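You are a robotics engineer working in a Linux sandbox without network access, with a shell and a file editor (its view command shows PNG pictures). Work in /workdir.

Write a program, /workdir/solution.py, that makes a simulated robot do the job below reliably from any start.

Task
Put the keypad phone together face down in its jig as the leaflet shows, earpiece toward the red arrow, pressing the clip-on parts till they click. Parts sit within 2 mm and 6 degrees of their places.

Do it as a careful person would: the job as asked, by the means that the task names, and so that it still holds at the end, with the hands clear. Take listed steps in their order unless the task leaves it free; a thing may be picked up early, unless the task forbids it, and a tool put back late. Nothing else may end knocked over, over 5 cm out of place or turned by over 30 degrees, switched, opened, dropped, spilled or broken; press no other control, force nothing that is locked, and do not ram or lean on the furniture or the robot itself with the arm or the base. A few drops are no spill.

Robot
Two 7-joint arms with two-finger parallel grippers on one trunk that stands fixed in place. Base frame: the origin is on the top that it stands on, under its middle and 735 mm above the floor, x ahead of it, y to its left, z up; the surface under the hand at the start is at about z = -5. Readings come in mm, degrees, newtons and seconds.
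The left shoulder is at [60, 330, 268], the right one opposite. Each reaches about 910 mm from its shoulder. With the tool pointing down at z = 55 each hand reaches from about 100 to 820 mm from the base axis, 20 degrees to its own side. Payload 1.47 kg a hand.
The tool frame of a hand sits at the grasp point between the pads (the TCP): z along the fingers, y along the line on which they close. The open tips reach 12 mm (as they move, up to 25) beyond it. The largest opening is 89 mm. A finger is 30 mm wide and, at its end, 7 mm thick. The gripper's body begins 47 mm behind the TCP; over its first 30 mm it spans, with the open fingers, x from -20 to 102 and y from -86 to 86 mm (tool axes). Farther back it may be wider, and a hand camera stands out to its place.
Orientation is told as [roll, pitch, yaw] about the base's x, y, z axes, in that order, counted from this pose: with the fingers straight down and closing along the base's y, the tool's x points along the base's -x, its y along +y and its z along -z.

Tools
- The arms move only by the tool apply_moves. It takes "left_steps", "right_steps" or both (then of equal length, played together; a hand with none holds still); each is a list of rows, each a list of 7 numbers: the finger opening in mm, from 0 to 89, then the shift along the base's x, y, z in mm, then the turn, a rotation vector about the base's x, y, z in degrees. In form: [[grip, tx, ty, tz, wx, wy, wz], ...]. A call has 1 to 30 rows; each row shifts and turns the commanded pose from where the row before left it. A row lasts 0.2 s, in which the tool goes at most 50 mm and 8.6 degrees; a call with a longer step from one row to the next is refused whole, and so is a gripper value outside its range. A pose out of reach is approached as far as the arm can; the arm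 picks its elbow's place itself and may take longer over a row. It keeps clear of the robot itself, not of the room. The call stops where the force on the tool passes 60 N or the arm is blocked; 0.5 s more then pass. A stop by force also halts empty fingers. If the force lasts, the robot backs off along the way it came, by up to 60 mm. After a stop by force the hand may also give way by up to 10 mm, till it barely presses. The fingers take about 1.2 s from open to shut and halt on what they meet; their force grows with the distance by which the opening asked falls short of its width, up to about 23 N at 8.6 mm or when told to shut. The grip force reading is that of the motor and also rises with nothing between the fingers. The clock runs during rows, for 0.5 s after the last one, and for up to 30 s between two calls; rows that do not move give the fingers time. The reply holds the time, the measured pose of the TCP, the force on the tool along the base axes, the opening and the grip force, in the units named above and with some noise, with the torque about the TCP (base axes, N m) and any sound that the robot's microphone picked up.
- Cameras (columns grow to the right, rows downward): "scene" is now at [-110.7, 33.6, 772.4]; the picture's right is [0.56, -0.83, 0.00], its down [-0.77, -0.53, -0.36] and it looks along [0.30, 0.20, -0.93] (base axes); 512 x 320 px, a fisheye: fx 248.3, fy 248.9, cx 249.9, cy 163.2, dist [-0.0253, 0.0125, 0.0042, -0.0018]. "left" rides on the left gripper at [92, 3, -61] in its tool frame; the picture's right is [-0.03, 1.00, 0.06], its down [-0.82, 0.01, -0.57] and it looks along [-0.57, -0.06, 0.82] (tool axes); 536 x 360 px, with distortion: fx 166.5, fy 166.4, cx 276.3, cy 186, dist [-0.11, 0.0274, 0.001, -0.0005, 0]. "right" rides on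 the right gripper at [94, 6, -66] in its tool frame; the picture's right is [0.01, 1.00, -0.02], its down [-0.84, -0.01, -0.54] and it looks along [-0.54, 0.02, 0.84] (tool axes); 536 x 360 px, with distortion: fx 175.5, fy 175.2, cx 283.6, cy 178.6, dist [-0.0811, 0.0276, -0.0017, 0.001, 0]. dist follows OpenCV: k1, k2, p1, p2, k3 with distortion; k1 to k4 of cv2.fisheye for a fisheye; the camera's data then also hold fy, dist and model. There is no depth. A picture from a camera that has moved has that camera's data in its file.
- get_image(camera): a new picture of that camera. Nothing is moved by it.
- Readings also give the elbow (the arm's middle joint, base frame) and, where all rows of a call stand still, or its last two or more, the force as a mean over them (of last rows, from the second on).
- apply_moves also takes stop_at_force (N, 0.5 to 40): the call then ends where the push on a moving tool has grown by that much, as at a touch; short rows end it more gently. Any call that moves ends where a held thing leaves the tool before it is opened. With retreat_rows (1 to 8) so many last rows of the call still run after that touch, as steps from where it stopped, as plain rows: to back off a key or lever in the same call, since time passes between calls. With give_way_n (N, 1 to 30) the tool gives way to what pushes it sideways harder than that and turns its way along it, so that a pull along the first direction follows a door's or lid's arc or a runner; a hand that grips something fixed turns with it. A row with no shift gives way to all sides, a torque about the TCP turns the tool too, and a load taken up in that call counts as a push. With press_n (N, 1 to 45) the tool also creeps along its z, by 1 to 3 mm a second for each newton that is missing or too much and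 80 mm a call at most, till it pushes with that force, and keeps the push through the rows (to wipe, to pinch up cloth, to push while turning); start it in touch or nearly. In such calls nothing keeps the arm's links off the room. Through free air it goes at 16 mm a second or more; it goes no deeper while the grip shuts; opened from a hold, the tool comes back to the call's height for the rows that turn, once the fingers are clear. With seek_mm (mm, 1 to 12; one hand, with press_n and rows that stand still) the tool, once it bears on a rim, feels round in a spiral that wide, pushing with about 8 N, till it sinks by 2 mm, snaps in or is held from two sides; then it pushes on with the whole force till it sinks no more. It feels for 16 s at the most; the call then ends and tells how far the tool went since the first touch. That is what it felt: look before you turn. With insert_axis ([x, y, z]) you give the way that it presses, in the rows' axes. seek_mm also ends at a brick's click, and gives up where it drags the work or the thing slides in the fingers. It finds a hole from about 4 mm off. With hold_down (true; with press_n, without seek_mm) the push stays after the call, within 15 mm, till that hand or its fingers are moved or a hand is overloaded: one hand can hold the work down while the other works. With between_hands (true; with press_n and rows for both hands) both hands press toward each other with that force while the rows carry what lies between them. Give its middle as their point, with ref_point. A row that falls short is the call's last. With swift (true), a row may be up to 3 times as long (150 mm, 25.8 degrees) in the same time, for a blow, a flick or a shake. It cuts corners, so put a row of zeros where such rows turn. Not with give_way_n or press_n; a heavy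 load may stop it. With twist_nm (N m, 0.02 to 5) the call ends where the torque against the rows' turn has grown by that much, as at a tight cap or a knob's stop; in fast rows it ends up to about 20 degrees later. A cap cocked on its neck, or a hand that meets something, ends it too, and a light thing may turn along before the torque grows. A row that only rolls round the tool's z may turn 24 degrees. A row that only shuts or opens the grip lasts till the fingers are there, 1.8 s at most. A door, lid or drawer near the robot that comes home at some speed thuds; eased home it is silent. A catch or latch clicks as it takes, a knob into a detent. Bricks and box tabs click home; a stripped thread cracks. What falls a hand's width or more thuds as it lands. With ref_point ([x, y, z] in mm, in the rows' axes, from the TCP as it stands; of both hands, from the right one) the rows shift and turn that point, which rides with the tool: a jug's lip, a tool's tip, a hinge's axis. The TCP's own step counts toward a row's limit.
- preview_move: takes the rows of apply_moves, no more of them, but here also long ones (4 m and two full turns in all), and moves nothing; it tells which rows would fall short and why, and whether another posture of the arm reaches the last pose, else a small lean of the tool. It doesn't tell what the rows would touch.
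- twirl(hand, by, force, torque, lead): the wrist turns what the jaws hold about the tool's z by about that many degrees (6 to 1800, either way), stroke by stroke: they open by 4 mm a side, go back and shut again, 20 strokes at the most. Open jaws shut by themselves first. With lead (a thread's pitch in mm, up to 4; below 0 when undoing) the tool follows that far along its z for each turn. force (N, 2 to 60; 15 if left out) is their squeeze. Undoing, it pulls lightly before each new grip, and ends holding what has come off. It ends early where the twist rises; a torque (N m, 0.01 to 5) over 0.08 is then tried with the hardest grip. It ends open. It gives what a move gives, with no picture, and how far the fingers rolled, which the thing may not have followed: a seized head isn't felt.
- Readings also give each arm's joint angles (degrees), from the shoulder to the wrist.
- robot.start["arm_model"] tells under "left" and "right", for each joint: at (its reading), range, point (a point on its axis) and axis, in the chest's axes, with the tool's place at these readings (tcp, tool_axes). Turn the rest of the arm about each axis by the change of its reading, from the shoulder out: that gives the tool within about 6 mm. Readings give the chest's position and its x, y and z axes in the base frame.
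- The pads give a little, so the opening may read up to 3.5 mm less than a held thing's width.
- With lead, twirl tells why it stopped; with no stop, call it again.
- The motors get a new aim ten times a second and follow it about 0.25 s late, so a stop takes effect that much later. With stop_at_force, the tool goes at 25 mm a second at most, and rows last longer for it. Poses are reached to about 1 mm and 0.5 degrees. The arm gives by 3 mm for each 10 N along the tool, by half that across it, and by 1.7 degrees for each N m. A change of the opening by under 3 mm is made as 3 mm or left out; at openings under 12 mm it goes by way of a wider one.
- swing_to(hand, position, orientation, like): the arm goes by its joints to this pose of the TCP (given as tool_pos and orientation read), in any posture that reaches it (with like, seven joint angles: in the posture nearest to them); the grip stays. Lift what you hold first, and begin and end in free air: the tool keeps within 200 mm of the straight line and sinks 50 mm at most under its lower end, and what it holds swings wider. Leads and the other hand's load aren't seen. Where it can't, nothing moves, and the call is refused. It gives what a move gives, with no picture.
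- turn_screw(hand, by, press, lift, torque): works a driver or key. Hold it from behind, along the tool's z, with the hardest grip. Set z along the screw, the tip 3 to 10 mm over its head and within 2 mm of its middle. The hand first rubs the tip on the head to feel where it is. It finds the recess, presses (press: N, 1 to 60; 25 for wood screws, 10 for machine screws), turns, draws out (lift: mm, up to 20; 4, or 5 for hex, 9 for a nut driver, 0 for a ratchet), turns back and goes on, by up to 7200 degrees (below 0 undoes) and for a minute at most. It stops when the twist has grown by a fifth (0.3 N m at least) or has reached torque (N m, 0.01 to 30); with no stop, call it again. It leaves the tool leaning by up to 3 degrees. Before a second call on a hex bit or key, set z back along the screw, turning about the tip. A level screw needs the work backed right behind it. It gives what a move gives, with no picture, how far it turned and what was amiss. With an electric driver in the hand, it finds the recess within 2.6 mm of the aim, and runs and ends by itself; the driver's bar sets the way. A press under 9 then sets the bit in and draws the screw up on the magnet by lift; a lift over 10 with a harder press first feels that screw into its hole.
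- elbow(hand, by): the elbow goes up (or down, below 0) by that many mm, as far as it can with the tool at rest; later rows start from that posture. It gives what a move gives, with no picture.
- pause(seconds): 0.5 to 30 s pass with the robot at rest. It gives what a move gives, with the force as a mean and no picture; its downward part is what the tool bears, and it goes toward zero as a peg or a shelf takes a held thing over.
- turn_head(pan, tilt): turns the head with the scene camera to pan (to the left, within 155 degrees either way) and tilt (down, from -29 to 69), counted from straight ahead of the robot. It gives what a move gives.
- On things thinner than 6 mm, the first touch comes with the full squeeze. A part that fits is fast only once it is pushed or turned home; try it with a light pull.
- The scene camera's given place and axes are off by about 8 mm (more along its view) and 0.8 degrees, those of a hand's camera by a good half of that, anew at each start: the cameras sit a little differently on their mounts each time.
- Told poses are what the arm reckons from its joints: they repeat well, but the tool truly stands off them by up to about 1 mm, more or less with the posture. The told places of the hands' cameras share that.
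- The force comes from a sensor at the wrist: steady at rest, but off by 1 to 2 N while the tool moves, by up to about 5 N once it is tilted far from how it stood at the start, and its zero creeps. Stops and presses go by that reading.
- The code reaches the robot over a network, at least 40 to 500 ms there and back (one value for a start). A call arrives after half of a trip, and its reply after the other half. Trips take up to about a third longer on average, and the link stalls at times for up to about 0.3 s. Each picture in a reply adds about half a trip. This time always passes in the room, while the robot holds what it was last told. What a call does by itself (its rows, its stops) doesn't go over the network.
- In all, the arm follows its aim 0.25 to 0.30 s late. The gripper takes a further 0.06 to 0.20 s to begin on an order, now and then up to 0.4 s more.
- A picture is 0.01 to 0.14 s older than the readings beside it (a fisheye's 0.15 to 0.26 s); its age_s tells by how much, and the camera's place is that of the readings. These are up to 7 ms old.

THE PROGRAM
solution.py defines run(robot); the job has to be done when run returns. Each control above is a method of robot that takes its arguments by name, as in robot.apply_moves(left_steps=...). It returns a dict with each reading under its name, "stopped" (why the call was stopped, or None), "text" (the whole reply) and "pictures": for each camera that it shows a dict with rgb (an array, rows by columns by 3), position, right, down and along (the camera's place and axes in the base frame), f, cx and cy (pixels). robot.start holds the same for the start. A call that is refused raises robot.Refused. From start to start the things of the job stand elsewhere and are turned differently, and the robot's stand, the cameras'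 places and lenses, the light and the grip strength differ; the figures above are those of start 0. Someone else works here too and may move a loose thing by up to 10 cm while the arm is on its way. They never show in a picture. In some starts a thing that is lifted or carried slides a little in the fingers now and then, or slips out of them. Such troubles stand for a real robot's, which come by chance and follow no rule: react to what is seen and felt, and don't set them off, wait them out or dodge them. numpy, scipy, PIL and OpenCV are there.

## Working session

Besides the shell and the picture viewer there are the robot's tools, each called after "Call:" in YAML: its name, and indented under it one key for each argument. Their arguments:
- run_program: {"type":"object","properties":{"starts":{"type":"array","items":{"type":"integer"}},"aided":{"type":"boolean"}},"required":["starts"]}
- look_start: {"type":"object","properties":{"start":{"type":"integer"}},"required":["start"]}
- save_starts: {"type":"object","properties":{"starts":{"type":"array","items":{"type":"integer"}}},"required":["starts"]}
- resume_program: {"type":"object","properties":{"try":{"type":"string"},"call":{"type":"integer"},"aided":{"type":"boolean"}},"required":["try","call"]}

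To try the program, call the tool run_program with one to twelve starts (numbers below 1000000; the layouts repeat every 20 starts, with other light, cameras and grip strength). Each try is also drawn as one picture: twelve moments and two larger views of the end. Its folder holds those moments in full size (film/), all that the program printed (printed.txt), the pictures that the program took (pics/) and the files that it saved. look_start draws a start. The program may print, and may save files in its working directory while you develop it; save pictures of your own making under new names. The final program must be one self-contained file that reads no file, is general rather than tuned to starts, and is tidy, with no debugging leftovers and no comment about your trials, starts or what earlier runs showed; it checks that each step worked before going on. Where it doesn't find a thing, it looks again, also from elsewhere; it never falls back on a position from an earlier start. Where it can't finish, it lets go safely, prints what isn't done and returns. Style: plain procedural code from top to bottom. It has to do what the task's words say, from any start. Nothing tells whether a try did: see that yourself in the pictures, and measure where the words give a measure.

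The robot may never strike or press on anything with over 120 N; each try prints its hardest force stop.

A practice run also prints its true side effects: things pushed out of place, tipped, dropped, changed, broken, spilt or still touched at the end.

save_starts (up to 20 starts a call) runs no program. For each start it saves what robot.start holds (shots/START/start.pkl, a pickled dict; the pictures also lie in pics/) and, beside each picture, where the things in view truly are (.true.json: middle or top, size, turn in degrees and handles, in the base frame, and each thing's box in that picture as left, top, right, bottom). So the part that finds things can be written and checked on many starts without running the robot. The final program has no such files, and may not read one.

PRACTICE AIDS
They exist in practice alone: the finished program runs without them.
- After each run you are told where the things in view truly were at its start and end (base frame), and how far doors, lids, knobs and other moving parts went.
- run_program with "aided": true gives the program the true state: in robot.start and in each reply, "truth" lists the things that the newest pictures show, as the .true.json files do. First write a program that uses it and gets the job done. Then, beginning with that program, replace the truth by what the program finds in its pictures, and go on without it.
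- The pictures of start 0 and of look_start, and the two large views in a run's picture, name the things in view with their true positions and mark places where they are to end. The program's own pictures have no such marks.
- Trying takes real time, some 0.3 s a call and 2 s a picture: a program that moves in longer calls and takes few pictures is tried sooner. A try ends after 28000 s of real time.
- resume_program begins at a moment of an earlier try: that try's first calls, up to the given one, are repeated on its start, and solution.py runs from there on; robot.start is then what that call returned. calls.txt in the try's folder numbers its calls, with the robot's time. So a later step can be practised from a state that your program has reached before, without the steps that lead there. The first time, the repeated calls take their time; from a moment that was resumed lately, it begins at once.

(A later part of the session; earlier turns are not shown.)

```bash
cd /workdir && ls && wc -l src/*.py dev/*.py && cat build.sh && cat src/a_head.py src/b_shapes.py src/c_geom.py src/c_table.py
```

```text
build.sh
dev
p.sh
pics
runs
shots
solution.py
src
start0
     9 src/a_head.py
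   124 src/b_shapes.py
   107 src/c_geom.py
    37 src/c_table.py
   189 src/d_fit.py
    93 src/e_search.py
   140 src/f_motion.py
   117 src/g_look.py
   231 src/h_find.py
   393 src/i_job.py
    29 src/z_run.py
    35 dev/base.py
    45 dev/cal0.py
    44 dev/debug.py
    66 dev/dims.py
    18 dev/e1.py
    32 dev/e2.py
    27 dev/e3.py
    39 dev/e4.py
    54 dev/e5.py
    22 dev/e6.py
     9 dev/ed.py
    26 dev/geo.py
    10 dev/lg.py
    37 dev/lib.py
    15 dev/mont.py
    24 dev/orth.py
     5 dev/res.py
    26 dev/sum.py
     7 dev/sv.py
    14 dev/t1.py
     8 dev/t2.py
     6 dev/t3.py
    27 dev/t4.py
     9 dev/t5.py
    21 dev/tab.py
    19 dev/tab2.py
  2114 total
#!/bin/bash
# build.sh dev | final
cd /workdir
if [ "$1" = final ]; then cat src/*.py | grep -v '#D$' > solution.py; else cat src/*.py dev/debug.py $2 > solution.py; fi
python3 -m py_compile solution.py && wc -l solution.py; rm -rf __pycache__
"""Assemble the keypad phone face down in its jig, in the order of the leaflet."""
from itertools import product

import cv2
import numpy as np
from scipy import fft
from scipy.spatial import cKDTree
from scipy.spatial.transform import Rotation


# ---------------------------------------------------------------- shapes of the parts
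# A part's frame: x across the phone, y toward the earpiece, z up from the part's foot (mm).

COLOURS = {
    "board": (118, 120, 123), "metal": (170, 170, 170), "white": (210, 207, 195), "grey": (148, 148, 148),
    "case": (62, 62, 66), "ridge": (68, 68, 72), "black": (38, 38, 38), "hole": (35, 35, 35),
    "red": (170, 40, 52), "green": (45, 130, 58), "circuit": (40, 88, 50), "orange": (200, 85, 35),
    "amber": (180, 110, 35), "gold": (195, 150, 55), "yellow": (190, 150, 35), "blue": (45, 80, 160),
}
PAINTS = list(COLOURS)
HIDDEN, PALE, OWN = 1, 3 * PAINTS.index("case"), 3 * len(PAINTS)
WALL_SHADE = 0.6
PALETTE, FLAT_PALETTE = (np.array([np.multiply(colour, shade) for colour in 2 * list(COLOURS.values())
                                   for shade in (1, wall, wall)], np.float32) for wall in (WALL_SHADE, 0.85))


def outline(width, length, radius=0.0, x=0.0, y=0.0):
    """Counter-clockwise rounded rectangle, in short pieces so that a lens may bend its sides."""
    corners = []
    for quarter, (sx, sy) in enumerate([(1, 1), (-1, 1), (-1, -1), (1, -1)]):
        for angle in np.radians(90 * quarter + np.linspace(0, 90, 7 if radius else 1)):
            corners.append((x + sx * (width / 2 - radius) + radius * np.cos(angle),
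                            y + sy * (length / 2 - radius) + radius * np.sin(angle)))
    corners = np.array(corners)
    return np.concatenate([np.linspace(a, b, int(np.ceil(np.linalg.norm(b - a) / 8 - 1e-6)), endpoint=False)
                           for a, b in zip(corners, np.roll(corners, -1, 0))])


def circle(radius, x=0.0, y=0.0):
    return outline(2 * radius, 2 * radius, radius, x, y)


def solid(colour, foot, top, *rings, holes=()):
    """Upright prisms over the rings; with foot == top they are flat prints."""
    rings = [*rings, *(hole[::-1] for hole in holes)]
    ends = np.cumsum([len(ring) for ring in rings])
    following = np.concatenate([np.roll(indices, -1) for indices in np.split(np.arange(ends[-1]), ends[:-1])])
    return {"paint": PAINTS.index(colour), "foot": foot, "top": top,
            "points": np.concatenate(rings), "following": following, "breaks": ends[:-1]}


def edge_points(shape):
    """Points along the edges of a shape, 2 mm apart at most."""
    points = [(*(a + (b - a) * share), z)
              for part in shape for a, b in zip(part["points"], part["points"][part["following"]])
              for share in np.arange(0, 1, 2 / np.linalg.norm(b - a)) for z in {part["foot"], part["top"]}]
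    return np.array(points)


def top_points(shape):
    """Points all over the tops of a shape, 4 mm apart."""
    points = []
    for part in shape:
        inside = np.zeros((200, 200), np.uint8)
        cv2.fillPoly(inside, np.split(np.round(part["points"] + 100).astype(np.int32), part["breaks"]), 1)
        points.append(np.insert(np.argwhere(cv2.erode(inside, None)[::4, ::4].T) * 4.0 - 100, 2, part["top"], 1))
    return np.concatenate(points)


def jig_corner(sx, sy):
    ring = np.array([(28.6, 46.2), (33.7, 46.2), (33.7, 57), (33.7, 68.7), (23, 68.7), (12.2, 68.7),
                     (12.2, 63.6), (28.6, 63.6)]) * (sx, sy)
    return ring[::sx * sy]


PLATE, PEDESTAL = 16, 8
POSTS = [(-19, 55.7), (19, 55.7), (0, -56.5)]
SHAPES = {
    "jig": [
        solid("metal", 0, PLATE, outline(102.8, 170.8, 5.7)),
        solid("red", 16.2, 16.2, np.array([(-7.8, 73.1), (7.8, 73.1), (0, 83.1)])),
        solid("white", 16, 19, *(jig_corner(sx, sy) for sx in (-1, 1) for sy in (-1, 1)))],
    "front shell": [
        solid("case", 0, 2, outline(56, 126, 5),
              holes=[outline(43, 35, y=28.1), outline(40, 33, y=-33.5), circle(8, y=-4),
                     outline(10, 9, x=-17.5, y=-4), outline(10, 9, x=17.5, y=-4)]),
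        solid("ridge", 2, 4, outline(56, 126, 5), outline(19.8, 10.8, y=55),
              holes=[outline(52, 122, 3), outline(17.2, 8.2, y=55)]),
        solid("ridge", 2, 10.5, *(circle(1.7, *post) for post in POSTS))],
    "red call key": [solid("red", 0, 2.4, outline(9, 8, 1)), solid("red", 2.4, 7.7, outline(13, 12, 1))],
    "green call key": [solid("green", 0, 2.4, outline(9, 8, 1)), solid("green", 2.4, 7.7, outline(13, 12, 1))],
    "round menu key": [
        solid("grey", 0, 2.4, circle(7.5)), solid("grey", 2.4, 7.7, circle(9.5)), solid("black", 7.9, 7.9, circle(2))],
    "keypad": [
        solid("white", 0, 2.4, outline(39, 32, 1)),
        solid("white", 2.4, 7.7, outline(46, 38, 1)),
        solid("black", 7.9, 7.9, *(circle(1.6, 12.6 * i, 3.8 * j) for i in (-1, 0, 1) for j in (-3, -1, 1, 3))),
        solid("blue", 7.9, 7.9, outline(40, 2.5, y=16.75))],
    "display": [
        solid("black", 0, 2.4, outline(42, 34)),
        solid("metal", 2.4, 7.7, outline(45.8, 39.8, 0.5)),
        solid("white", 7.9, 7.9, outline(42, 10, y=13)),
        solid("amber", 7.9, 7.9, outline(18, 14.4, y=-12.2))],
    "earpiece": [solid("black", 0, 5.3, outline(16, 7, 0.8)), solid("gold", 5.6, 5.6, outline(12.3, 5))],
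    "circuit board": [
        solid("circuit", 0, 1.6, outline(50, 120, 3), holes=[circle(2.5, *post) for post in POSTS]),
        solid("metal", 1.6, 3.2, outline(36, 48, y=2.1)),
        solid("white", 1.6, 3.6, outline(15.8, 15.8, y=45.2), outline(33.8, 17.8, y=-42),
              holes=[outline(13, 13, y=45.2), outline(31, 15, y=-42)])],
    "ringer speaker": [
        solid("black", 0, 5.3, outline(29.8, 13.8, 0.8)), solid("metal", 5.6, 5.6, outline(24.3, 10, 4.2))],
    "camera": [
        solid("black", 0, 5.4, outline(12, 12, 0.6)), solid("metal", 5.4, 6, circle(4.3)),
        solid("hole", 6.1, 6.1, circle(2.9))],
    "rear frame": [
        solid("case", 0, 7.8, outline(56, 126, 5)),
        solid("gold", 8.1, 8.1, *(outline(2.5, 4.5, x=x, y=28.2) for x in (-4, 0, 4))),
        solid("ridge", 7.8, 10.8, *(outline(1.5, 9, x=x, y=y) for x in (-20.3, 20.3) for y in (-22.9, 27.1))),
        solid("ridge", 7.8, 13.2, outline(51, 28.9, 3, y=46.05), outline(51, 33.1, 3, y=-43.95)),
        solid("hole", 13.25, 13.25, circle(4.8, y=45.2))],
    "battery": [
        solid("black", 0, 6, outline(38, 58, 1.3)),
        solid("white", 6.2, 6.2, outline(30.3, 29.4, y=-7.2)),
        solid("yellow", 6.2, 6.2, outline(36.4, 5.3, y=20.8)),
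        solid("gold", 6.2, 6.2, *(outline(2.7, 3.7, x=x, y=26.5) for x in (-4, 0, 4)))],
    "back cover": [
        solid("orange", 0, 8, outline(56, 126, 5)),
        solid("hole", 8.05, 8.05, circle(5, y=45.2)),
        solid("black", 8.2, 8.2, *(outline(1.2, 10, x=3 * i, y=-42) for i in range(-3, 4)))],
}
EDGES = {name: edge_points(shape) for name, shape in SHAPES.items()}
SIZES = {name: points.max(0) * (2, 2, 1) for name, points in EDGES.items()}
SURFACES = {name: np.concatenate([EDGES[name], top_points(shape)]) for name, shape in SHAPES.items()}

# ---------------------------------------------------------------- poses and projection

def pose(position=(0, 0, 0), turn=(0, 0, 0)):
    """4 x 4 pose from a position and a rotation vector in degrees."""
    matrix = np.eye(4)
    matrix[:3, :3] = Rotation.from_rotvec(turn, degrees=True).as_matrix()
    matrix[:3, 3] = position
    return matrix


def level_pose(position, yaw):
    return pose(position, (0, 0, yaw))


def moved(frame, step):
    """The frame after a shift and a turn (six numbers) along its own axes."""
    return frame @ pose(step[:3], step[3:])


def between(frame, other):
    """The six numbers that move the frame to the other one."""
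    step = np.linalg.solve(frame, other)
    return np.r_[step[:3, 3], Rotation.from_matrix(step[:3, :3]).as_rotvec(degrees=True)]


def placed(frame, points):
    return np.asarray(points, float) @ frame[:3, :3].T + frame[:3, 3]


def at_height(points, z):
    return np.column_stack([points, np.broadcast_to(z, len(points))])


def wrapped(angle):
    return (angle + 180) % 360 - 180


def yaw_of(frame):
    return np.degrees(np.arctan2(-frame[0, 1], frame[1, 1]))


def tilt_of(frame):
    return np.degrees(np.arccos(min(1.0, abs(frame[2, 2]))))


def middle_of(name, frame):
    return placed(frame, (0, 0, SIZES[name][2] / 2))


def lens(view, points):
    """Pixels of points given in the camera's frame."""
    depth = np.maximum(points[..., 2], 0.3 * np.hypot(points[..., 0], points[..., 1]) + 1e-6)
    x, y, k = points[..., 0] / depth, points[..., 1] / depth, view["dist"]
    r2 = x * x + y * y
    if view["model"] == "fisheye":
        angle = np.arctan(np.sqrt(r2))
        gain = angle * np.polyval([*k[3::-1], 1], angle ** 2) / np.sqrt(r2 + 1e-12)
        u, v = x * gain, y * gain
    else:
        edge = np.minimum(r2, 1.7 * (view["cx"] ** 2 + view["cy"] ** 2) / view["f"] ** 2)
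        gain = np.polyval([k[4], k[1], k[0], 1], edge)
        u = x * gain + 2 * k[2] * x * y + k[3] * (r2 + 2 * x * x)
        v = y * gain + k[2] * (r2 + 2 * y * y) + 2 * k[3] * x * y
    return np.stack([view["f"] * u + view["cx"], view["fy"] * v + view["cy"]], -1)


def project(view, points):
    """Pixels of points given in the base frame."""
    return lens(view, (points - view["pose"][:3, 3]) @ view["pose"][:3, :3])


def draw(things, to_pixels, eye, size):
    """Face labels of (name, pose) things seen from the eye.

    A label is 3 * paint, + 1 or 2 on side walls, + OWN on the last thing; it is HIDDEN where others cover
    that thing. Walls are cut into slices, and slices and lids are painted from the lowest up.
    """
    layers = []
    for index, (name, frame) in enumerate(things):
        sight = placed(np.linalg.inv(frame), eye)
        level = middle_of(name, frame)[2] + abs(SIZES[name][2] / 2 - sight[2])
        for part in SHAPES[name]:
            label = 3 * part["paint"] + OWN * (index == len(things) - 1)
            cuts = np.linspace(part["foot"], part["top"], 1 + int(np.ceil((part["top"] - part["foot"]) / 2.5)))
            ring, following = part["points"], part["following"]
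            pixels = to_pixels(placed(frame, np.stack([at_height(ring, z) for z in cuts])))
            pixels = np.round(pixels * 16).astype(np.int32)
            side, line = ring[following] - ring, sight[:2] - ring
            facing = side[:, 1] * line[:, 0] > side[:, 0] * line[:, 1]
            across = np.abs(side[:, 0]) > np.abs(side[:, 1])
            for lower, upper, z in zip(pixels, pixels[1:], (cuts[1:] + cuts[:-1]) / 2):
                walls = np.stack([upper, upper[following], lower[following], lower], 1)
                layers.append((level - abs(z - sight[2]), walls[facing & across], label + 1))
                layers.append((level - abs(z - sight[2]), walls[facing & ~across], label + 2))
            if not part["foot"] <= sight[2] <= part["top"]:
                end = -1 if sight[2] > part["top"] else 0
                if end or len(cuts) > 1:
                    layers.append((level - abs(cuts[end] - sight[2]), np.split(pixels[end], part["breaks"]), label))
    labels, own = np.zeros((2, *size[::-1]), np.uint8)
    for _, polygons, label in sorted(layers, key=lambda layer: layer[0]):
        if len(polygons):
            cv2.fillPoly(labels, polygons, label, shift=4)
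            if label >= OWN and len(things) > 1:
                cv2.fillPoly(own, polygons, OWN, shift=4)
    labels[labels < own] = HIDDEN
    return labels


# ---------------------------------------------------------------- the steps of the leaflet

def fitting(host, seat, depth, tips, pat, jaws=(90, 270), repeats=360, shift=(0, 0), slack=6, lead=0, squeeze=0,
            hollow=0, clips=False):
    """How a part goes in.

    host, seat: the part that guides it, and its place over the jig's plate; depth: how far it sinks in.
    tips, shift: how far above its foot and off its middle the fingers take it; jaws: their yaws.
    pat: the height, over its foot, at which shut fingers meet it; repeats: the turn after which it is the same.
    slack: how much the fingers may open at the seat; lead: how far ahead of it its way in begins.
    squeeze: how much a soft part may be narrowed; hollow: how far its pedestal may reach up into it.
    clips: whether it has to be pressed till it clicks.
    """
    return {"host": host, "seat": pose(np.add(seat, (0, 0, PLATE))), "depth": depth, "tips": tips, "pat": pat,
            "jaws": jaws, "repeats": repeats, "shift": shift, "slack": slack, "lead": lead,
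            "squeeze": squeeze, "hollow": hollow, "clips": clips}


STEPS = {
    "front shell": fitting("jig", (0, 0, 0), 3, 0.7, 2),
    "red call key": fitting("front shell", (-17.5, -4, 0), 2, 2.2, 7.7, jaws=(0, 180), repeats=180, shift=(8, 0)),
    "green call key": fitting("front shell", (17.5, -4, 0), 2, 2.2, 7.7, jaws=(0, 180), repeats=180, shift=(-8, 0)),
    "round menu key": fitting("front shell", (0, -4, 0), 2, 2.2, 7.7, jaws=(0, 180), repeats=30),
    "keypad": fitting("front shell", (0, -33.5, 0), 2, 1.5, 7.7, squeeze=1),
    "display": fitting("front shell", (0, 28.1, 0), 2, 4, 7.7),
    "earpiece": fitting("front shell", (0, 55, 2), 2, 2, 5.3, jaws=(90,), repeats=180, shift=(0, 9.5), slack=3,
                        lead=20),
    "circuit board": fitting("front shell", (0, 0, 7.7), 3, -2, 3.2),
    "ringer speaker": fitting("circuit board", (0, -42, 9.6), 2, 2.2, 5.3, repeats=180, clips=True),
    "camera": fitting("circuit board", (0, 45.2, 9.6), 2, 2.2, 5.4, repeats=90, clips=True),
    "rear frame": fitting("front shell", (0, 0, 4), 5, 0.7, 7.8, hollow=8, clips=True),
    "battery": fitting("rear frame", (0, 2.1, 11.7), 5.4, 0.7, 6),
    "back cover": fitting("rear frame", (0, 0, 11.7), 5.4, 0.7, 8, hollow=7, clips=True),
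}
HOSTS = {step["host"] for step in STEPS.values()}
```

```bash
cd /workdir && cat src/d_fit.py src/e_search.py
```

```text
# ---------------------------------------------------------------- fitting a shape to pictures

TILE = 4


def coverage(view, things, low, size, shrink):
    """The faces that things show in a window of the picture, and how much of each pixel they fill."""
    fine = int(np.clip(np.sqrt(5e5 / size.prod()), 3, 8))
    labels = draw(things, lambda points: (project(view, points) - low + 0.5) * fine / shrink - 0.5,
                  view["pose"][:3, 3], size * fine)
    faces = np.flatnonzero(np.bincount(labels[::3, ::3].ravel()))
    blur = np.hypot(view["blur"] / shrink, 0.6)
    shares = [cv2.resize(cv2.compare(labels, int(face), cv2.CMP_EQ), size, interpolation=cv2.INTER_AREA)
              for face in faces]
    return faces, np.stack([cv2.GaussianBlur(share / np.float32(255), (0, 0), blur) for share in shares])


def edge_tiles(view, name, frame, around, shrink):
    """Small tiles along the edges of a part: their pixels and the faces that should show in them."""
    pixels = project(view, placed(frame, EDGES[name]))
    low = np.maximum(pixels.min(0).astype(int) - 2 * TILE * shrink, 0)
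    size = (np.minimum(pixels.max(0).astype(int) + 3 * TILE * shrink, view["clear"].shape[::-1]) - low) // shrink
    if size.min() < 4 * TILE:
        return None
    faces, shares = coverage(view, [*around, (name, frame)], low, size, shrink)
    window = np.s_[low[1]:low[1] + size[1] * shrink, low[0]:low[0] + size[0] * shrink]
    rgb, clear = (cv2.resize(view[key][window].astype(np.float32), size, interpolation=cv2.INTER_AREA)
                  for key in ("rgb", "clear"))
    own, clear = shares[faces >= OWN], clear - 0.5 * shares[faces == HIDDEN].sum(0)
    mixed = (1 - (own ** 2).sum(0) - (1 - own.sum(0)) ** 2) * (clear > 0.99)

    rim, cell = TILE + 1, int(np.clip(np.sqrt(size.prod()) / 22, 3, 7))
    nx, ny = (size - 2 * rim) // cell
    cells = mixed[rim:rim + ny * cell, rim:rim + nx * cell].reshape(ny, cell, nx, cell).swapaxes(1, 2)
    row, column = np.nonzero(cells.max((2, 3)) > 0.4)
    if len(row) < 3:
        return None
    best = cells[row, column].reshape(len(row), -1).argmax(1)
    row, column = row * cell + best // cell + rim, column * cell + best % cell + rim

    dy, dx = np.mgrid[-TILE:TILE + 1, -TILE:TILE + 1].reshape(2, -1)
    y, x = row[:, None] + dy, column[:, None] + dx
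    weight = ((clear[y, x] > 0.99) * np.exp(-(dx ** 2 + dy ** 2) / (2 * TILE ** 2)))[..., None].astype(np.float32)
    chief = np.argsort(-shares[:, y[:, ::2], x[:, ::2]].sum(2), axis=0)[:7].T
    steps = np.arange(-rim, rim + 1)
    blocks = shares[chief[:, None, None], (row[:, None] + steps)[..., None, None],
                    (column[:, None] + steps)[:, None, :, None]]
    inner, across, down = (block.reshape(len(row), len(dx), -1) for block in (
        blocks[:, 1:-1, 1:-1], (blocks[:, 1:-1, 2:] - blocks[:, 1:-1, :-2]) / 2,
        (blocks[:, 2:, 1:-1] - blocks[:, :-2, 1:-1]) / 2))
    is_own = (faces[chief] >= OWN)[:, None]
    behind = inner * ~is_own / ((inner * ~is_own).sum(2, keepdims=True) + 1e-4)
    slopes = [(behind * (slope * is_own).sum(2, keepdims=True) - slope * is_own) * weight for slope in (across, down)]

    distances = np.linalg.norm(placed(frame, EDGES[name]) - view["pose"][:3, 3], axis=1)
    centres = low + (np.column_stack([column, row]) + 0.5) * shrink - 0.5
    nearest = cKDTree(at_height(pixels, np.sqrt(distances - distances.min()))).query(at_height(centres, 0))[1]
    return {"faces": faces[chief], "weight": weight, "shares": inner * weight, "slopes": slopes,
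            "rgb": cv2.GaussianBlur(rgb, (0, 0), 0.6)[y, x] * weight, "points": EDGES[name][nearest],
            "window": (low, size, shrink), "pixels": (y, x), "picture": rgb, "clear": clear > 0.99,
            "shown": own.sum() / (own.sum() + shares[faces == HIDDEN].sum())}


def face_colours(tiles):
    """For the faces of each tile, the colours that explain all tiles best; walls are darker than tops."""
    paints = np.unique(tiles["faces"] // 3)
    tie = (tiles["faces"][..., None] // 3 == paints) * np.where(tiles["faces"] % 3, WALL_SHADE, 1)[..., None]
    mix, rgb = (tiles["shares"] @ tie.astype(np.float32)).reshape(-1, len(paints)), tiles["rgb"].reshape(-1, 3)
    usual = PALETTE[3 * paints] * rgb.sum(0) / (mix @ PALETTE[3 * paints]).sum(0)
    return (tie @ np.linalg.solve(mix.T @ mix + np.eye(len(paints)), mix.T @ rgb + usual)).astype(np.float32)


def tones(rgb):
    """Brightness and two hues, on a scale where a change of the light only adds a constant."""
    return np.log(rgb + np.float32(25)) @ np.array([[1, 2, 1], [1, -2, 1], [1, 0, -2]], np.float32) / 3


def resemblance(tiles, drawn):
    """How much each tile resembles a drawing of it (1 at best), and the contrast in that drawing."""
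    weight = tiles["weight"]
    seen, drawn = (tones(rgb / (weight + 1e-6)) for rgb in (tiles["rgb"], drawn))
    weight = weight ** 2 / (weight ** 2).sum(1, keepdims=True)
    seen, drawn = (values - (values * weight).sum(1, keepdims=True) for values in (seen, drawn))
    contrast, found = (np.sqrt((values ** 2 * weight).sum((1, 2))) + 1e-4 for values in (drawn, seen))
    return (seen * drawn * weight).sum((1, 2)) / contrast / np.maximum(found, 0.4 * contrast), contrast


def sketch(view, things, tiles):
    """The window that the tiles come from, as the things should make it look."""
    faces, shares = coverage(view, things, *tiles["window"])
    return np.tensordot(shares, PALETTE[faces], (0, 0))


def likeness(view, tiles, around):
    """How much the tiles look like the drawn part: about 0.9 where it is, under 0.5 where it isn't."""
    (shaded, _), (flat, contrast) = (resemblance(tiles, tiles["shares"] @ palette[tiles["faces"]])
                                     for palette in (PALETTE, FLAT_PALETTE))
    # Sun, shade and glare can reverse an edge between two pale faces.
    pale = (tiles["shares"] * (tiles["faces"] % OWN >= PALE)[:, None]).max((1, 2)) < 0.2
    match = np.max([shaded, flat, -0.8 * flat * pale], 0)
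    # Edges that are better explained without the part speak against it.
    rival, _ = resemblance(tiles, sketch(view, around, tiles)[tiles["pixels"]] * tiles["weight"])
    match -= np.maximum(rival - np.maximum(match, 0.3), 0)
    return np.average(match, weights=np.minimum(contrast, 0.15) ** 2) * min(1, 0.4 + tiles["shown"])


def edge_marks(view, name, frame, around=(), shrink=1):
    """Compare the drawn part with the picture, tile by tile.

    Each tile has colours of its own, so shade and glare do little harm. It yields a point of the
    part, the pixel where that point is seen, and a 2 x 2 weight (the inverse of its uncertainty).
    """
    tiles = edge_tiles(view, name, frame, around, shrink)
    if tiles is None:
        return None
    shares, rgb, count = tiles["shares"], tiles["rgb"], len(tiles["rgb"])
    usual = face_colours(tiles)
    stiffness = np.eye(usual.shape[1], dtype=np.float32) * (32 / (np.abs(usual).max(2, keepdims=True) + 24)) ** 2
    solver = np.linalg.inv(shares.swapaxes(1, 2) @ shares + stiffness) @ shares.swapaxes(1, 2)
    colours = usual + solver @ (rgb - shares @ usual)
    rest = (rgb - shares @ colours).reshape(count, -1, 1)
    slopes = [slope @ colours for slope in tiles["slopes"]]
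    free = np.stack([(slope - shares @ (solver @ slope)).reshape(count, -1) for slope in slopes], 2)
    slopes = np.stack([slope.reshape(count, -1) for slope in slopes], 1)

    firmness, area = slopes @ free, 3 * (tiles["weight"] ** 2).sum(1, keepdims=True)
    damping = 0.02 * np.trace(firmness, axis1=1, axis2=2)[:, None, None] + (rest ** 2).sum(1, keepdims=True) / area + 1
    shift = np.linalg.solve(firmness + damping * np.eye(2), slopes @ rest)
    noise = ((rest - free @ shift) ** 2).sum(1) / area[:, 0] + 1
    values, axes = np.linalg.eigh(firmness)
    values = np.maximum(values - 0.05 * values[:, 1:], 1e-6) / (20 * noise)
    sureness = np.sqrt(values / (1 + 0.12 ** 2 * values)) / shrink
    return {"view": view, "points": tiles["points"], "weights": sureness[..., None] * axes.swapaxes(1, 2),
            "pixels": project(view, placed(frame, tiles["points"])) + shrink * shift[..., 0],
            "noise": np.log(noise).mean()}


def mark_errors(marks, frame, view=None):
    offsets = project(view or marks["view"], placed(frame, marks["points"])) - marks["pixels"]
    return (marks["weights"] @ offsets[..., None])[..., 0]


def robust_step(errors_at, start, leeway):
    """Parameters near zero (within the leeway) that make most of the errors small."""
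    values, prior = np.array(start, float), np.diag(1 / np.square(leeway))
    errors = errors_at(values)
    slopes = np.stack([(errors_at(values + 0.01 * axis) - errors) / 0.01 for axis in np.eye(len(values))], 2)
    step = np.zeros(len(values))
    for _ in range(8):
        size = np.linalg.norm(errors + slopes @ step, axis=1)
        trust = 1 / (1 + (size / max(1.5, 1.5 * np.median(size))) ** 2)
        weighted = (slopes * trust[:, None, None]).reshape(-1, len(values)).T
        firmness = weighted @ slopes.reshape(-1, len(values)) + prior
        step = -np.linalg.solve(firmness, weighted @ errors.ravel() + prior @ values)
    return values + step


def fit(views, name, guess, leeway, around=(), stages=(2, 2, 1, 1, 1, 1, 1), riders=()):
    """The pose, within about the leeway (mm, degrees) of the guess, at which a thing meets the pictures.

    The things around it stay where they are; the riders move with it, and their edges count too.
    """
    pivot, step = level_pose(middle_of(name, guess), yaw_of(guess)), np.zeros(6)
    group = {member: np.linalg.solve(pivot, frame) for member, frame in [(name, guess), *riders]}
    for shrink in stages:
        poses = {member: moved(pivot, step) @ inside for member, inside in group.items()}
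        marks = [(edge_marks(view, member, poses[member], [*around, *others(poses, member)], shrink), group[member])
                 for view in views for member in group]
        marks = [pair for pair in marks if pair[0]]
        if not marks:
            continue
        last, step = step, robust_step(
            lambda s: np.concatenate([mark_errors(mark, moved(pivot, s) @ inside) for mark, inside in marks]),
            step, leeway)
        if shrink == 1 and np.abs((step - last) * (1, 1, 1, *[SIZES[name].max() / 115] * 3)).max() < 0.04:
            break
    return moved(pivot, step) @ group[name]


def others(poses, name):
    return [pair for pair in poses.items() if pair[0] != name]


def agreement(views, name, frame, around=(), shrink=1):
    """The mean likeness of a part over the views that show it."""
    tiles = [edge_tiles(view, name, frame, around, shrink) for view in views]
    return np.mean([likeness(view, tile, around) for view, tile in zip(views, tiles) if tile] or [0])


# ---------------------------------------------------------------- searching pictures for a part

def edges_of(rgb):
    """The slopes of the tones, evened out so that strong edges don't drown faint ones."""
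    slopes = np.dstack(np.gradient(cv2.GaussianBlur(tones(rgb), (0, 0), 0.6), axis=(0, 1)))
    return slopes / ((slopes ** 2).sum(2, keepdims=True) + 0.001) ** 0.25


def plan_view(view, centre, cells, pitch):
    """Edges in a level square around the centre as a picture shows it, and where it does show it."""
    fine = 3 if pitch > 1.5 else 2
    steps = ((np.arange(cells * fine) + 0.5) / fine - cells / 2) * pitch
    pixels = project(view, centre + np.dstack([*np.meshgrid(steps, steps), np.zeros((len(steps),) * 2)]))
    layers = np.dstack([view["rgb"], view["clear"]]).astype(np.float32)
    layers = cv2.remap(layers, pixels.astype(np.float32), None, cv2.INTER_LINEAR)
    layers = cv2.resize(layers, (cells, cells), interpolation=cv2.INTER_AREA)
    return edges_of(layers[..., :3]), cv2.erode(layers[..., 3], np.ones((5, 5))) > 0.99


def template(view, name, frame, centre, cells, pitch, ground):
    """Edges of a part as plan_view would show it, and the patch that is worth comparing."""
    eye = view["pose"][:3, 3]

    def to_cells(points):
        spots = eye + (points - eye) * (centre[2] - eye[2]) / (points[..., 2:] - eye[2])
        return ((spots - centre)[..., :2] / pitch + cells / 2) * 3 - 0.5

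    labels = draw([(name, frame)], to_cells, eye, (3 * cells,) * 2)
    blur = np.hypot(view["blur"], 0.5) * np.linalg.norm(centre - eye) / view["f"] / pitch
    rgb = PALETTE[np.maximum(labels, 3 * PAINTS.index(ground))]
    rgb = cv2.GaussianBlur(cv2.resize(rgb, (cells, cells), interpolation=cv2.INTER_AREA), (0, 0), blur)
    margin = cv2.getStructuringElement(cv2.MORPH_ELLIPSE, (2 * round(2 + 2 / pitch) + 1,) * 2)
    return edges_of(rgb), cv2.dilate(labels[1::3, 1::3], margin) > 0


def spectra(values, shown, cells):
    layers = np.dstack([values, (values ** 2).sum(2), np.ones(shown.shape, np.float32)]) * shown[..., None]
    return fft.rfft2(np.moveaxis(layers, 2, 0), (cells, cells))


def match_map(picture, model, patch, cells):
    """For each shift of the template, how much of the picture it explains, and whether enough is in view."""
    valid = cells - len(patch) + 1
    area, shared, seen, expected = fft.irfft2(
        np.stack([picture[-1] * model[-1], (picture[:-2] * model[:-2]).sum(0), picture[-2] * model[-1],
                  picture[-1] * model[-2]]), (cells, cells))[:, :valid, :valid]
    return shared / np.sqrt(np.maximum(np.maximum(seen, 0.5 * expected) * expected, 1e-6)), area > 0.7 * patch.sum()


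def search(views, name, spot, radius, floors, turns, count, ground="board", apart=1):
    """The best distinct (score, pose) pairs of a part near a spot, on one of the floors, in one of the turns."""
    length = np.linalg.norm(SIZES[name])
    pitch = np.clip(max(length / 55, radius / 70), 0.7, 3)
    small = int(1.25 * length / pitch) + 10
    cells = fft.next_fast_len(small + int(2 * radius / pitch), real=True)
    pictures, found = {}, []
    for turn in turns:
        body = placed(turn, EDGES[name])
        rise = 2 * round(np.ptp(body[:, 2]) * 0.4)
        frame = pose(np.r_[spot[:2], floors[0]] - np.r_[middle_of(name, turn)[:2], body[:, 2].min()]) @ turn
        drawings = [template(view, name, frame, np.r_[spot[:2], floors[0] + rise], small, pitch, ground)
                    for view in views]
        drawings = [(spectra(drawn, patch, cells).conj(), patch) for drawn, patch in drawings]
        for floor in floors:
            if floor + rise not in pictures:
                pictures[floor + rise] = [spectra(*plan_view(view, np.r_[spot[:2], floor + rise], cells, pitch), cells)
                                          for view in views]
            scores, shown = np.stack([match_map(picture, *drawing, cells)
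                                      for picture, drawing in zip(pictures[floor + rise], drawings)], 1)
            scores = (scores * shown).sum(0) / (0.85 * shown.sum(0) + 0.15 * len(views))
            for _ in range(count):
                _, score, _, peak = cv2.minMaxLoc(scores)
                found.append((score, pose((*np.subtract(peak, (cells - small) / 2) * pitch, floor - floors[0])) @ frame))
                cv2.circle(scores, peak, int(12 / pitch), 0, -1)
    best = []
    for score, frame in sorted(found, key=lambda pair: -pair[0]):
        steps = [between(other, frame) for _, other in best]
        if len(best) < count and all(np.linalg.norm(step / (12, 12, 30, 40, 40, 40)) > apart for step in steps):
            best.append((score, frame))
    return best


def right_way_round(views, name, frame, around):
    """Of a pose and the one turned end for end, the one whose markings the pictures show."""
    poses, vote = [frame, frame @ level_pose((0, 0, 0), 180)], 0
    for view in views if STEPS[name]["repeats"] == 360 else []:
        tiles = edge_tiles(view, name, frame, around, 1)
        if tiles:
            this, that = (edges_of(sketch(view, [*around, (name, guess)], tiles))[tiles["clear"]] for guess in poses)
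            vote += ((edges_of(tiles["picture"])[tiles["clear"]] - 0.3 * (this + that)) * (this - that)).sum()
    return poses[int(vote < 0)]
```

```bash
cd /workdir && cat src/f_motion.py src/g_look.py
```

```text
# ---------------------------------------------------------------- moving the arms
# A hand's frame lies at its TCP and has the base's axes while roll, pitch and yaw are zero:
# the fingers hang along -z and close along y, and the camera stands toward -x.

SIDES = {"left": 1, "right": -1}
SHOULDERS = {hand: np.array([60, 330 * side]) for hand, side in SIDES.items()}
NEAREST, FARTHEST = 228, 740
TABLE_Z = -5
ROW_TIME = 0.2
PLAY = np.array([1, 1, 1, 0.5, 0.5, 0.5])


class Trouble(Exception):
    """A step did not go as planned."""


class Missing(Trouble):
    """A part was looked for in vain."""


def tip_reach(opening):
    """How far the finger tips reach beyond the TCP; they swing on 55 mm links."""
    return np.sqrt(55 ** 2 - (opening / 2 - 9.04) ** 2) - 30.04


def hand_pose(cell, hand):
    turn = Rotation.from_euler("xyz", cell["reading"][f"{hand}_orientation"], degrees=True)
    return pose(cell["reading"][f"{hand}_tool_pos"], turn.as_rotvec(degrees=True))


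def force_on(cell, hand):
    return np.array(cell["reading"][f"{hand}_force"])


def opening_of(cell, hand):
    return cell["reading"][f"{hand}_grip_width"]


def reach_of(hand, point):
    return np.linalg.norm(point[:2] - SHOULDERS[hand])


def bearing_of(hand, point):
    return np.degrees(np.arctan2(*(point[:2] - SHOULDERS[hand])[::-1]))


def twist_of(hand, frame):
    """The wrist's turn from the middle of its range, which ends near 175 degrees either way."""
    return wrapped(yaw_of(frame) - bearing_of(hand, frame[:3, 3]) - 180)


def path_to(cell, hand, start, goal, speed):
    """Poses, a row apart, along the straight line to the goal; the wrist turns the way it has room to."""
    turn = wrapped(yaw_of(goal) - yaw_of(start))
    if abs(turn) > 20:
        joint = SIDES[hand] * cell["reading"][f"{hand}_joint angles"][6]
        turn = (twist_of(hand, goal) - joint - wrapped(twist_of(hand, start) - joint)
                + bearing_of(hand, goal[:3, 3]) - bearing_of(hand, start[:3, 3]))
    leans = [between(level_pose((0, 0, 0), yaw_of(frame)), frame)[3:] for frame in (start, goal)]
    shift, lean = goal[:3, 3] - start[:3, 3], leans[1] - leans[0]
    rows = max(np.linalg.norm(shift) / (speed * ROW_TIME), (abs(turn) + np.linalg.norm(lean)) / 8, 1)
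    return [level_pose(start[:3, 3] + share * shift, yaw_of(start) + share * turn) @ pose(turn=leans[0] + share * lean)
            for share in np.linspace(0, 1, int(np.ceil(rows)) + 1)[1:]]


def follow(cell, hand, path, touch=None):
    """Play the poses as rows. With a touch force (N), stop at a touch and tell whether there was one."""
    options = {"stop_at_force": touch} if touch else {}
    for first in range(0, len(path), 30):
        poses = [cell["aim"][hand], *path[first:first + 30]]
        rows = [np.r_[cell["grip"][hand], b[:3, 3] - a[:3, 3],
                      Rotation.from_matrix(b[:3, :3] @ a[:3, :3].T).as_rotvec(degrees=True)].tolist()
                for a, b in zip(poses, poses[1:])]
        reply = cell["reading"] = cell["robot"].apply_moves(**{f"{hand}_steps": rows}, **options)
        cell["clicks"] += "snap" in reply["text"] or "click" in reply["text"]
        aim, reached = poses[-1], hand_pose(cell, hand)
        touched = bool(reply["stopped"]) and "as much as was asked" in reply["text"]
        if touched:
            line = aim[:3, 3] - poses[0][:3, 3]
            share = np.clip((reached[:3, 3] - poses[0][:3, 3]) @ line / (line @ line + 1e-9), 0, 1)
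            aim = moved(poses[0], share * between(poses[0], aim))
        elif reply["stopped"] or "out of reach" in reply["text"]:
            cell["aim"][hand] = reached
            if not reply["stopped"]:
                cell["barred"].append((hand, poses[-1]))
            raise Trouble(reply["stopped"] or f"the {hand} hand fell short of its aim")
        # The arm misses its aim within its play; gentle descents learn by how much, other moves only what is beyond.
        miss = between(aim, reached) * (np.linalg.norm(force_on(cell, hand)) < 5)
        cell["aim"][hand] = moved(aim, miss - np.clip(miss, -PLAY, PLAY) * (0.6 if touch else 1))
        if touched:
            return True
    return False


def move(cell, hand, goal, speed=200, touch=None, rest=0):
    """Go straight to the goal at a speed in mm/s, and stand still there for so many rows."""
    return follow(cell, hand, path_to(cell, hand, cell["aim"][hand], goal, speed) + [goal] * rest, touch)


def raised(frame, by):
    return pose((0, 0, by)) @ frame


def at_level(frame, z):
    return raised(frame, z - frame[2, 3])


def set_grip(cell, hand, opening):
    cell["grip"][hand] = float(np.clip(opening, 0, 89))
    move(cell, hand, cell["aim"][hand])


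def hop(cell, hand, goal):
    """Take the empty hand to the goal over the top of everything on the bench."""
    start = cell["aim"][hand]
    safe = cell["floor"] + 45 + tip_reach(min(opening_of(cell, hand), cell["grip"][hand]))
    if start[2, 3] < safe - 3:
        move(cell, hand, at_level(start, safe), 60)
    move(cell, hand, at_level(goal, max(safe, goal[2, 3])), rest=2)
    if goal[2, 3] < safe:
        move(cell, hand, goal, 40, rest=1)


def park(cell, hand):
    """Take the hand up and to its own side, out of the other one's way."""
    side = SIDES[hand]
    if cell["aim"][hand][2, 3] < 170:
        hop(cell, hand, at_level(cell["aim"][hand], 170))
    move(cell, hand, level_pose((410, 70 + 330 * side, 330), 90 * side))


def use(cell, hand):
    """Let this hand work; the other one makes room first."""
    if cell["working"] not in (None, hand):
        park(cell, cell["working"])
    cell["working"], cell["floor"] = hand, cell["floors"].get(hand, cell["floor"])
    if "jig" in cell["places"]:
        cell["places"]["jig"] = at_level(cell["places"]["jig"], cell["floor"])


# ---------------------------------------------------------------- pictures and calibration

LIKELY, SURE, PLAIN = 0.58, 0.72, 0.88


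def gripper_boxes(opening):
    """The lowest and the highest corners of boxes that hold the fingers and the gripper's body."""
    half, tip = opening / 2, -tip_reach(opening)
    boxes = [(15, half, half + 7.5, 0, 24), (16, half, half + 12.5, 20, 44), (19, half - 3, half + 22, 39, 62),
             (22, -1, 90, 58, 75)]
    return [((-width, min(side * inner, side * outer), tip + low), (width, max(side * inner, side * outer), tip + high))
            for width, inner, outer, low, high in boxes for side in (-1, 1)]


def finger_mask(view, hand, opening, margin):
    """The pixels of a hand camera that the gripper leaves free."""
    mask = np.ones(view["rgb"].shape[:2], np.uint8)
    for low, high in gripper_boxes(opening):
        corners = list(product(*zip(np.subtract(low, margin), np.add(high, margin))))
        cv2.fillConvexPoly(mask, cv2.convexHull(np.round(project(view, placed(hand, corners))).astype(np.int32)), 0)
    return cv2.erode(mask, np.ones((3, 3), np.uint8)) > 0


def take_view(cell, hand):
    """A picture from a hand's camera, with its place corrected by the calibration."""
    picture = cell["robot"].get_image(camera=hand)["pictures"][hand]
    told = pose(picture["position"], Rotation.from_matrix(
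        np.column_stack([picture["right"], picture["down"], picture["along"]])).as_rotvec(degrees=True))
    view = {key: picture[key] for key in ("rgb", "f", "fy", "cx", "cy", "dist", "model")}
    view.update(pose=moved(told, cell["mount"].get(hand, np.zeros(6))), blur=cell["blur"][hand])
    view["clear"] = finger_mask(view, hand_pose(cell, hand), opening_of(cell, hand), 0.3 if hand in cell["mount"] else 6)
    view.update(told=told, hand=hand, tool=hand_pose(cell, hand), opening=opening_of(cell, hand)); keep(view)  #D
    return view


def turns_about_z(step, span=360, base=np.eye(4)):
    return [level_pose((0, 0, 0), yaw) @ base for yaw in np.arange(-span / 2, span / 2, step)]


def find_jig(cell, hand):
    """Look for the jig from high up, from one place after another."""
    for x, y, yaw in [(340, 0, 90), (300, 0, 180), (340, 0, 270), (360, 150, 90), (360, -150, 270)]:
        hop(cell, hand, level_pose((x, y, 170), yaw * SIDES[hand] if y == 0 else yaw))
        view = take_view(cell, hand)
        guesses = search([view], "jig", np.array([x, y]), 160, [cell["floor"]], turns_about_z(3), 6)
        poses = [fit([view], "jig", guess, (9, 9, 12, 0.3, 0.3, 5), stages=(3, 3, 2, 2, 1, 1)) for _, guess in guesses]
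        scores = [agreement([view], "jig", frame) for frame in poses]
        say("find_jig", np.array([g[0] for g in guesses]), np.array(scores), off("jig", poses[np.argmax(scores)]))  #D
        if max(scores) > SURE:
            return poses[np.argmax(scores)]
    raise Trouble("the jig is nowhere to be seen")


def solve_mount(views, jigs, jig):
    """The camera's offset on its bracket and the jig's pose that make all views of the jig agree."""
    values = np.zeros(12)
    for repeat in range(4):
        marks = [edge_marks({**view, "pose": moved(view["pose"], values[:6])}, "jig",
                            moved(jig, values[6:]) if repeat else seen) for view, seen in zip(views, jigs)]
        for _ in range(2):
            values = robust_step(lambda v: np.concatenate([
                mark_errors(mark, moved(jig, v[6:]), {**view, "pose": moved(view["pose"], v[:6])})
                for view, mark in zip(views, marks) if mark]), values, (9, 9, 15, 1, 1, 1, 20, 20, 0.001, 0.002, 0.002, 5))
    return values[:6], moved(jig, values[6:])


def calibrate(cell, hand):
    """Feel the height of the jig, then learn from views all round it how the hand's camera really sits."""
    use(cell, hand)
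    jig = find_jig(cell, hand)
    over = level_pose((*jig[:2, 3], cell["floor"] + 65), yaw_of(cell["aim"][hand]))
    cell["grip"][hand] = 20
    hop(cell, hand, over)
    if not move(cell, hand, raised(over, -45), 10, touch=3):
        raise Trouble("the jig isn't where it was seen")
    move(cell, hand, raised(cell["aim"][hand], 2), 10)
    move(cell, hand, raised(cell["aim"][hand], -5), 2.5, touch=2.5)
    cell["floor"] = cell["floors"][hand] = hand_pose(cell, hand)[2, 3] - tip_reach(opening_of(cell, hand)) - PLATE
    move(cell, hand, over, 60)
    cell["grip"][hand] = 89

    views, jigs = [], []
    for turn, ahead, height in [(90, 35, 70), (90, 45, 130), (180, 10, 70), (180, 40, 110), (270, 35, 70),
                                (270, 0, 110), (15, 10, 70)]:
        spot = level_pose((*jig[:2, 3], cell["floor"] + height), turn * SIDES[hand]) @ pose((ahead, 0, 0))
        hop(cell, hand, spot)
        view = take_view(cell, hand)
        guess = search([view], "jig", jig[:3, 3], 30, [jig[2, 3]], turns_about_z(2, 8, jig), 1)[0][1]
        seen = fit([view], "jig", guess, (9, 9, 9, 0.5, 0.5, 3), stages=(4, 4, 3, 2, 2))
        say("   cal", round(agreement([view], "jig", seen, shrink=2), 2), off("jig", guess)) if agreement([view], "jig", seen, shrink=2) < 0.8 else 0  #D
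        if agreement([view], "jig", seen, shrink=2) > SURE:
            views.append(view)
            jigs.append(seen)
    if len(views) < 5:
        raise Trouble(f"the {hand} camera doesn't see the jig well enough")
    mount, jig = solve_mount(views, jigs, level_pose((*jig[:2, 3], cell["floor"]), yaw_of(jig)))
    views = [{**view, "pose": moved(view["pose"], mount)} for view in views]
    cell["mount"][hand], cell["places"]["jig"] = mount, level_pose(jig[:3, 3], yaw_of(jig))
    cell["blur"][hand] = min(np.arange(0.4, 1.7, 0.2), key=lambda blur: sum(
        edge_marks({**view, "blur": blur}, "jig", jig)["noise"] for view in views[1:4:2]))
    say("calibrated", hand, mount, "f", round(views[0]["f"]), "blur", round(cell["blur"][hand], 1), "jig", off("jig", jig), "floor", round(cell["floor"], 1))  #D
    say("   per view", *[between(jig, fit([v], "jig", jig, (3, 3, .001, .001, .001, 3), stages=(1, 1)))[[0, 1, 5]] for v in views])  #D


def sweep(cell, hand, outward):
    """Views of this hand's half of the bench."""
    use(cell, hand)
    views, cell["grip"][hand] = [], 89
    for aside in (100, 205, 310) if outward else (250, 145, 40):
        spot = placed(cell["bench"], (-SIDES[hand] * aside, 10, 125))
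        while reach_of(hand, spot) < NEAREST + 15:
            spot[0] += 5
        hop(cell, hand, level_pose(spot, yaw_of(cell["bench"]) + 90 + SIDES[hand] * (90 if outward else -90)))
        views.append(take_view(cell, hand))
    return views
```

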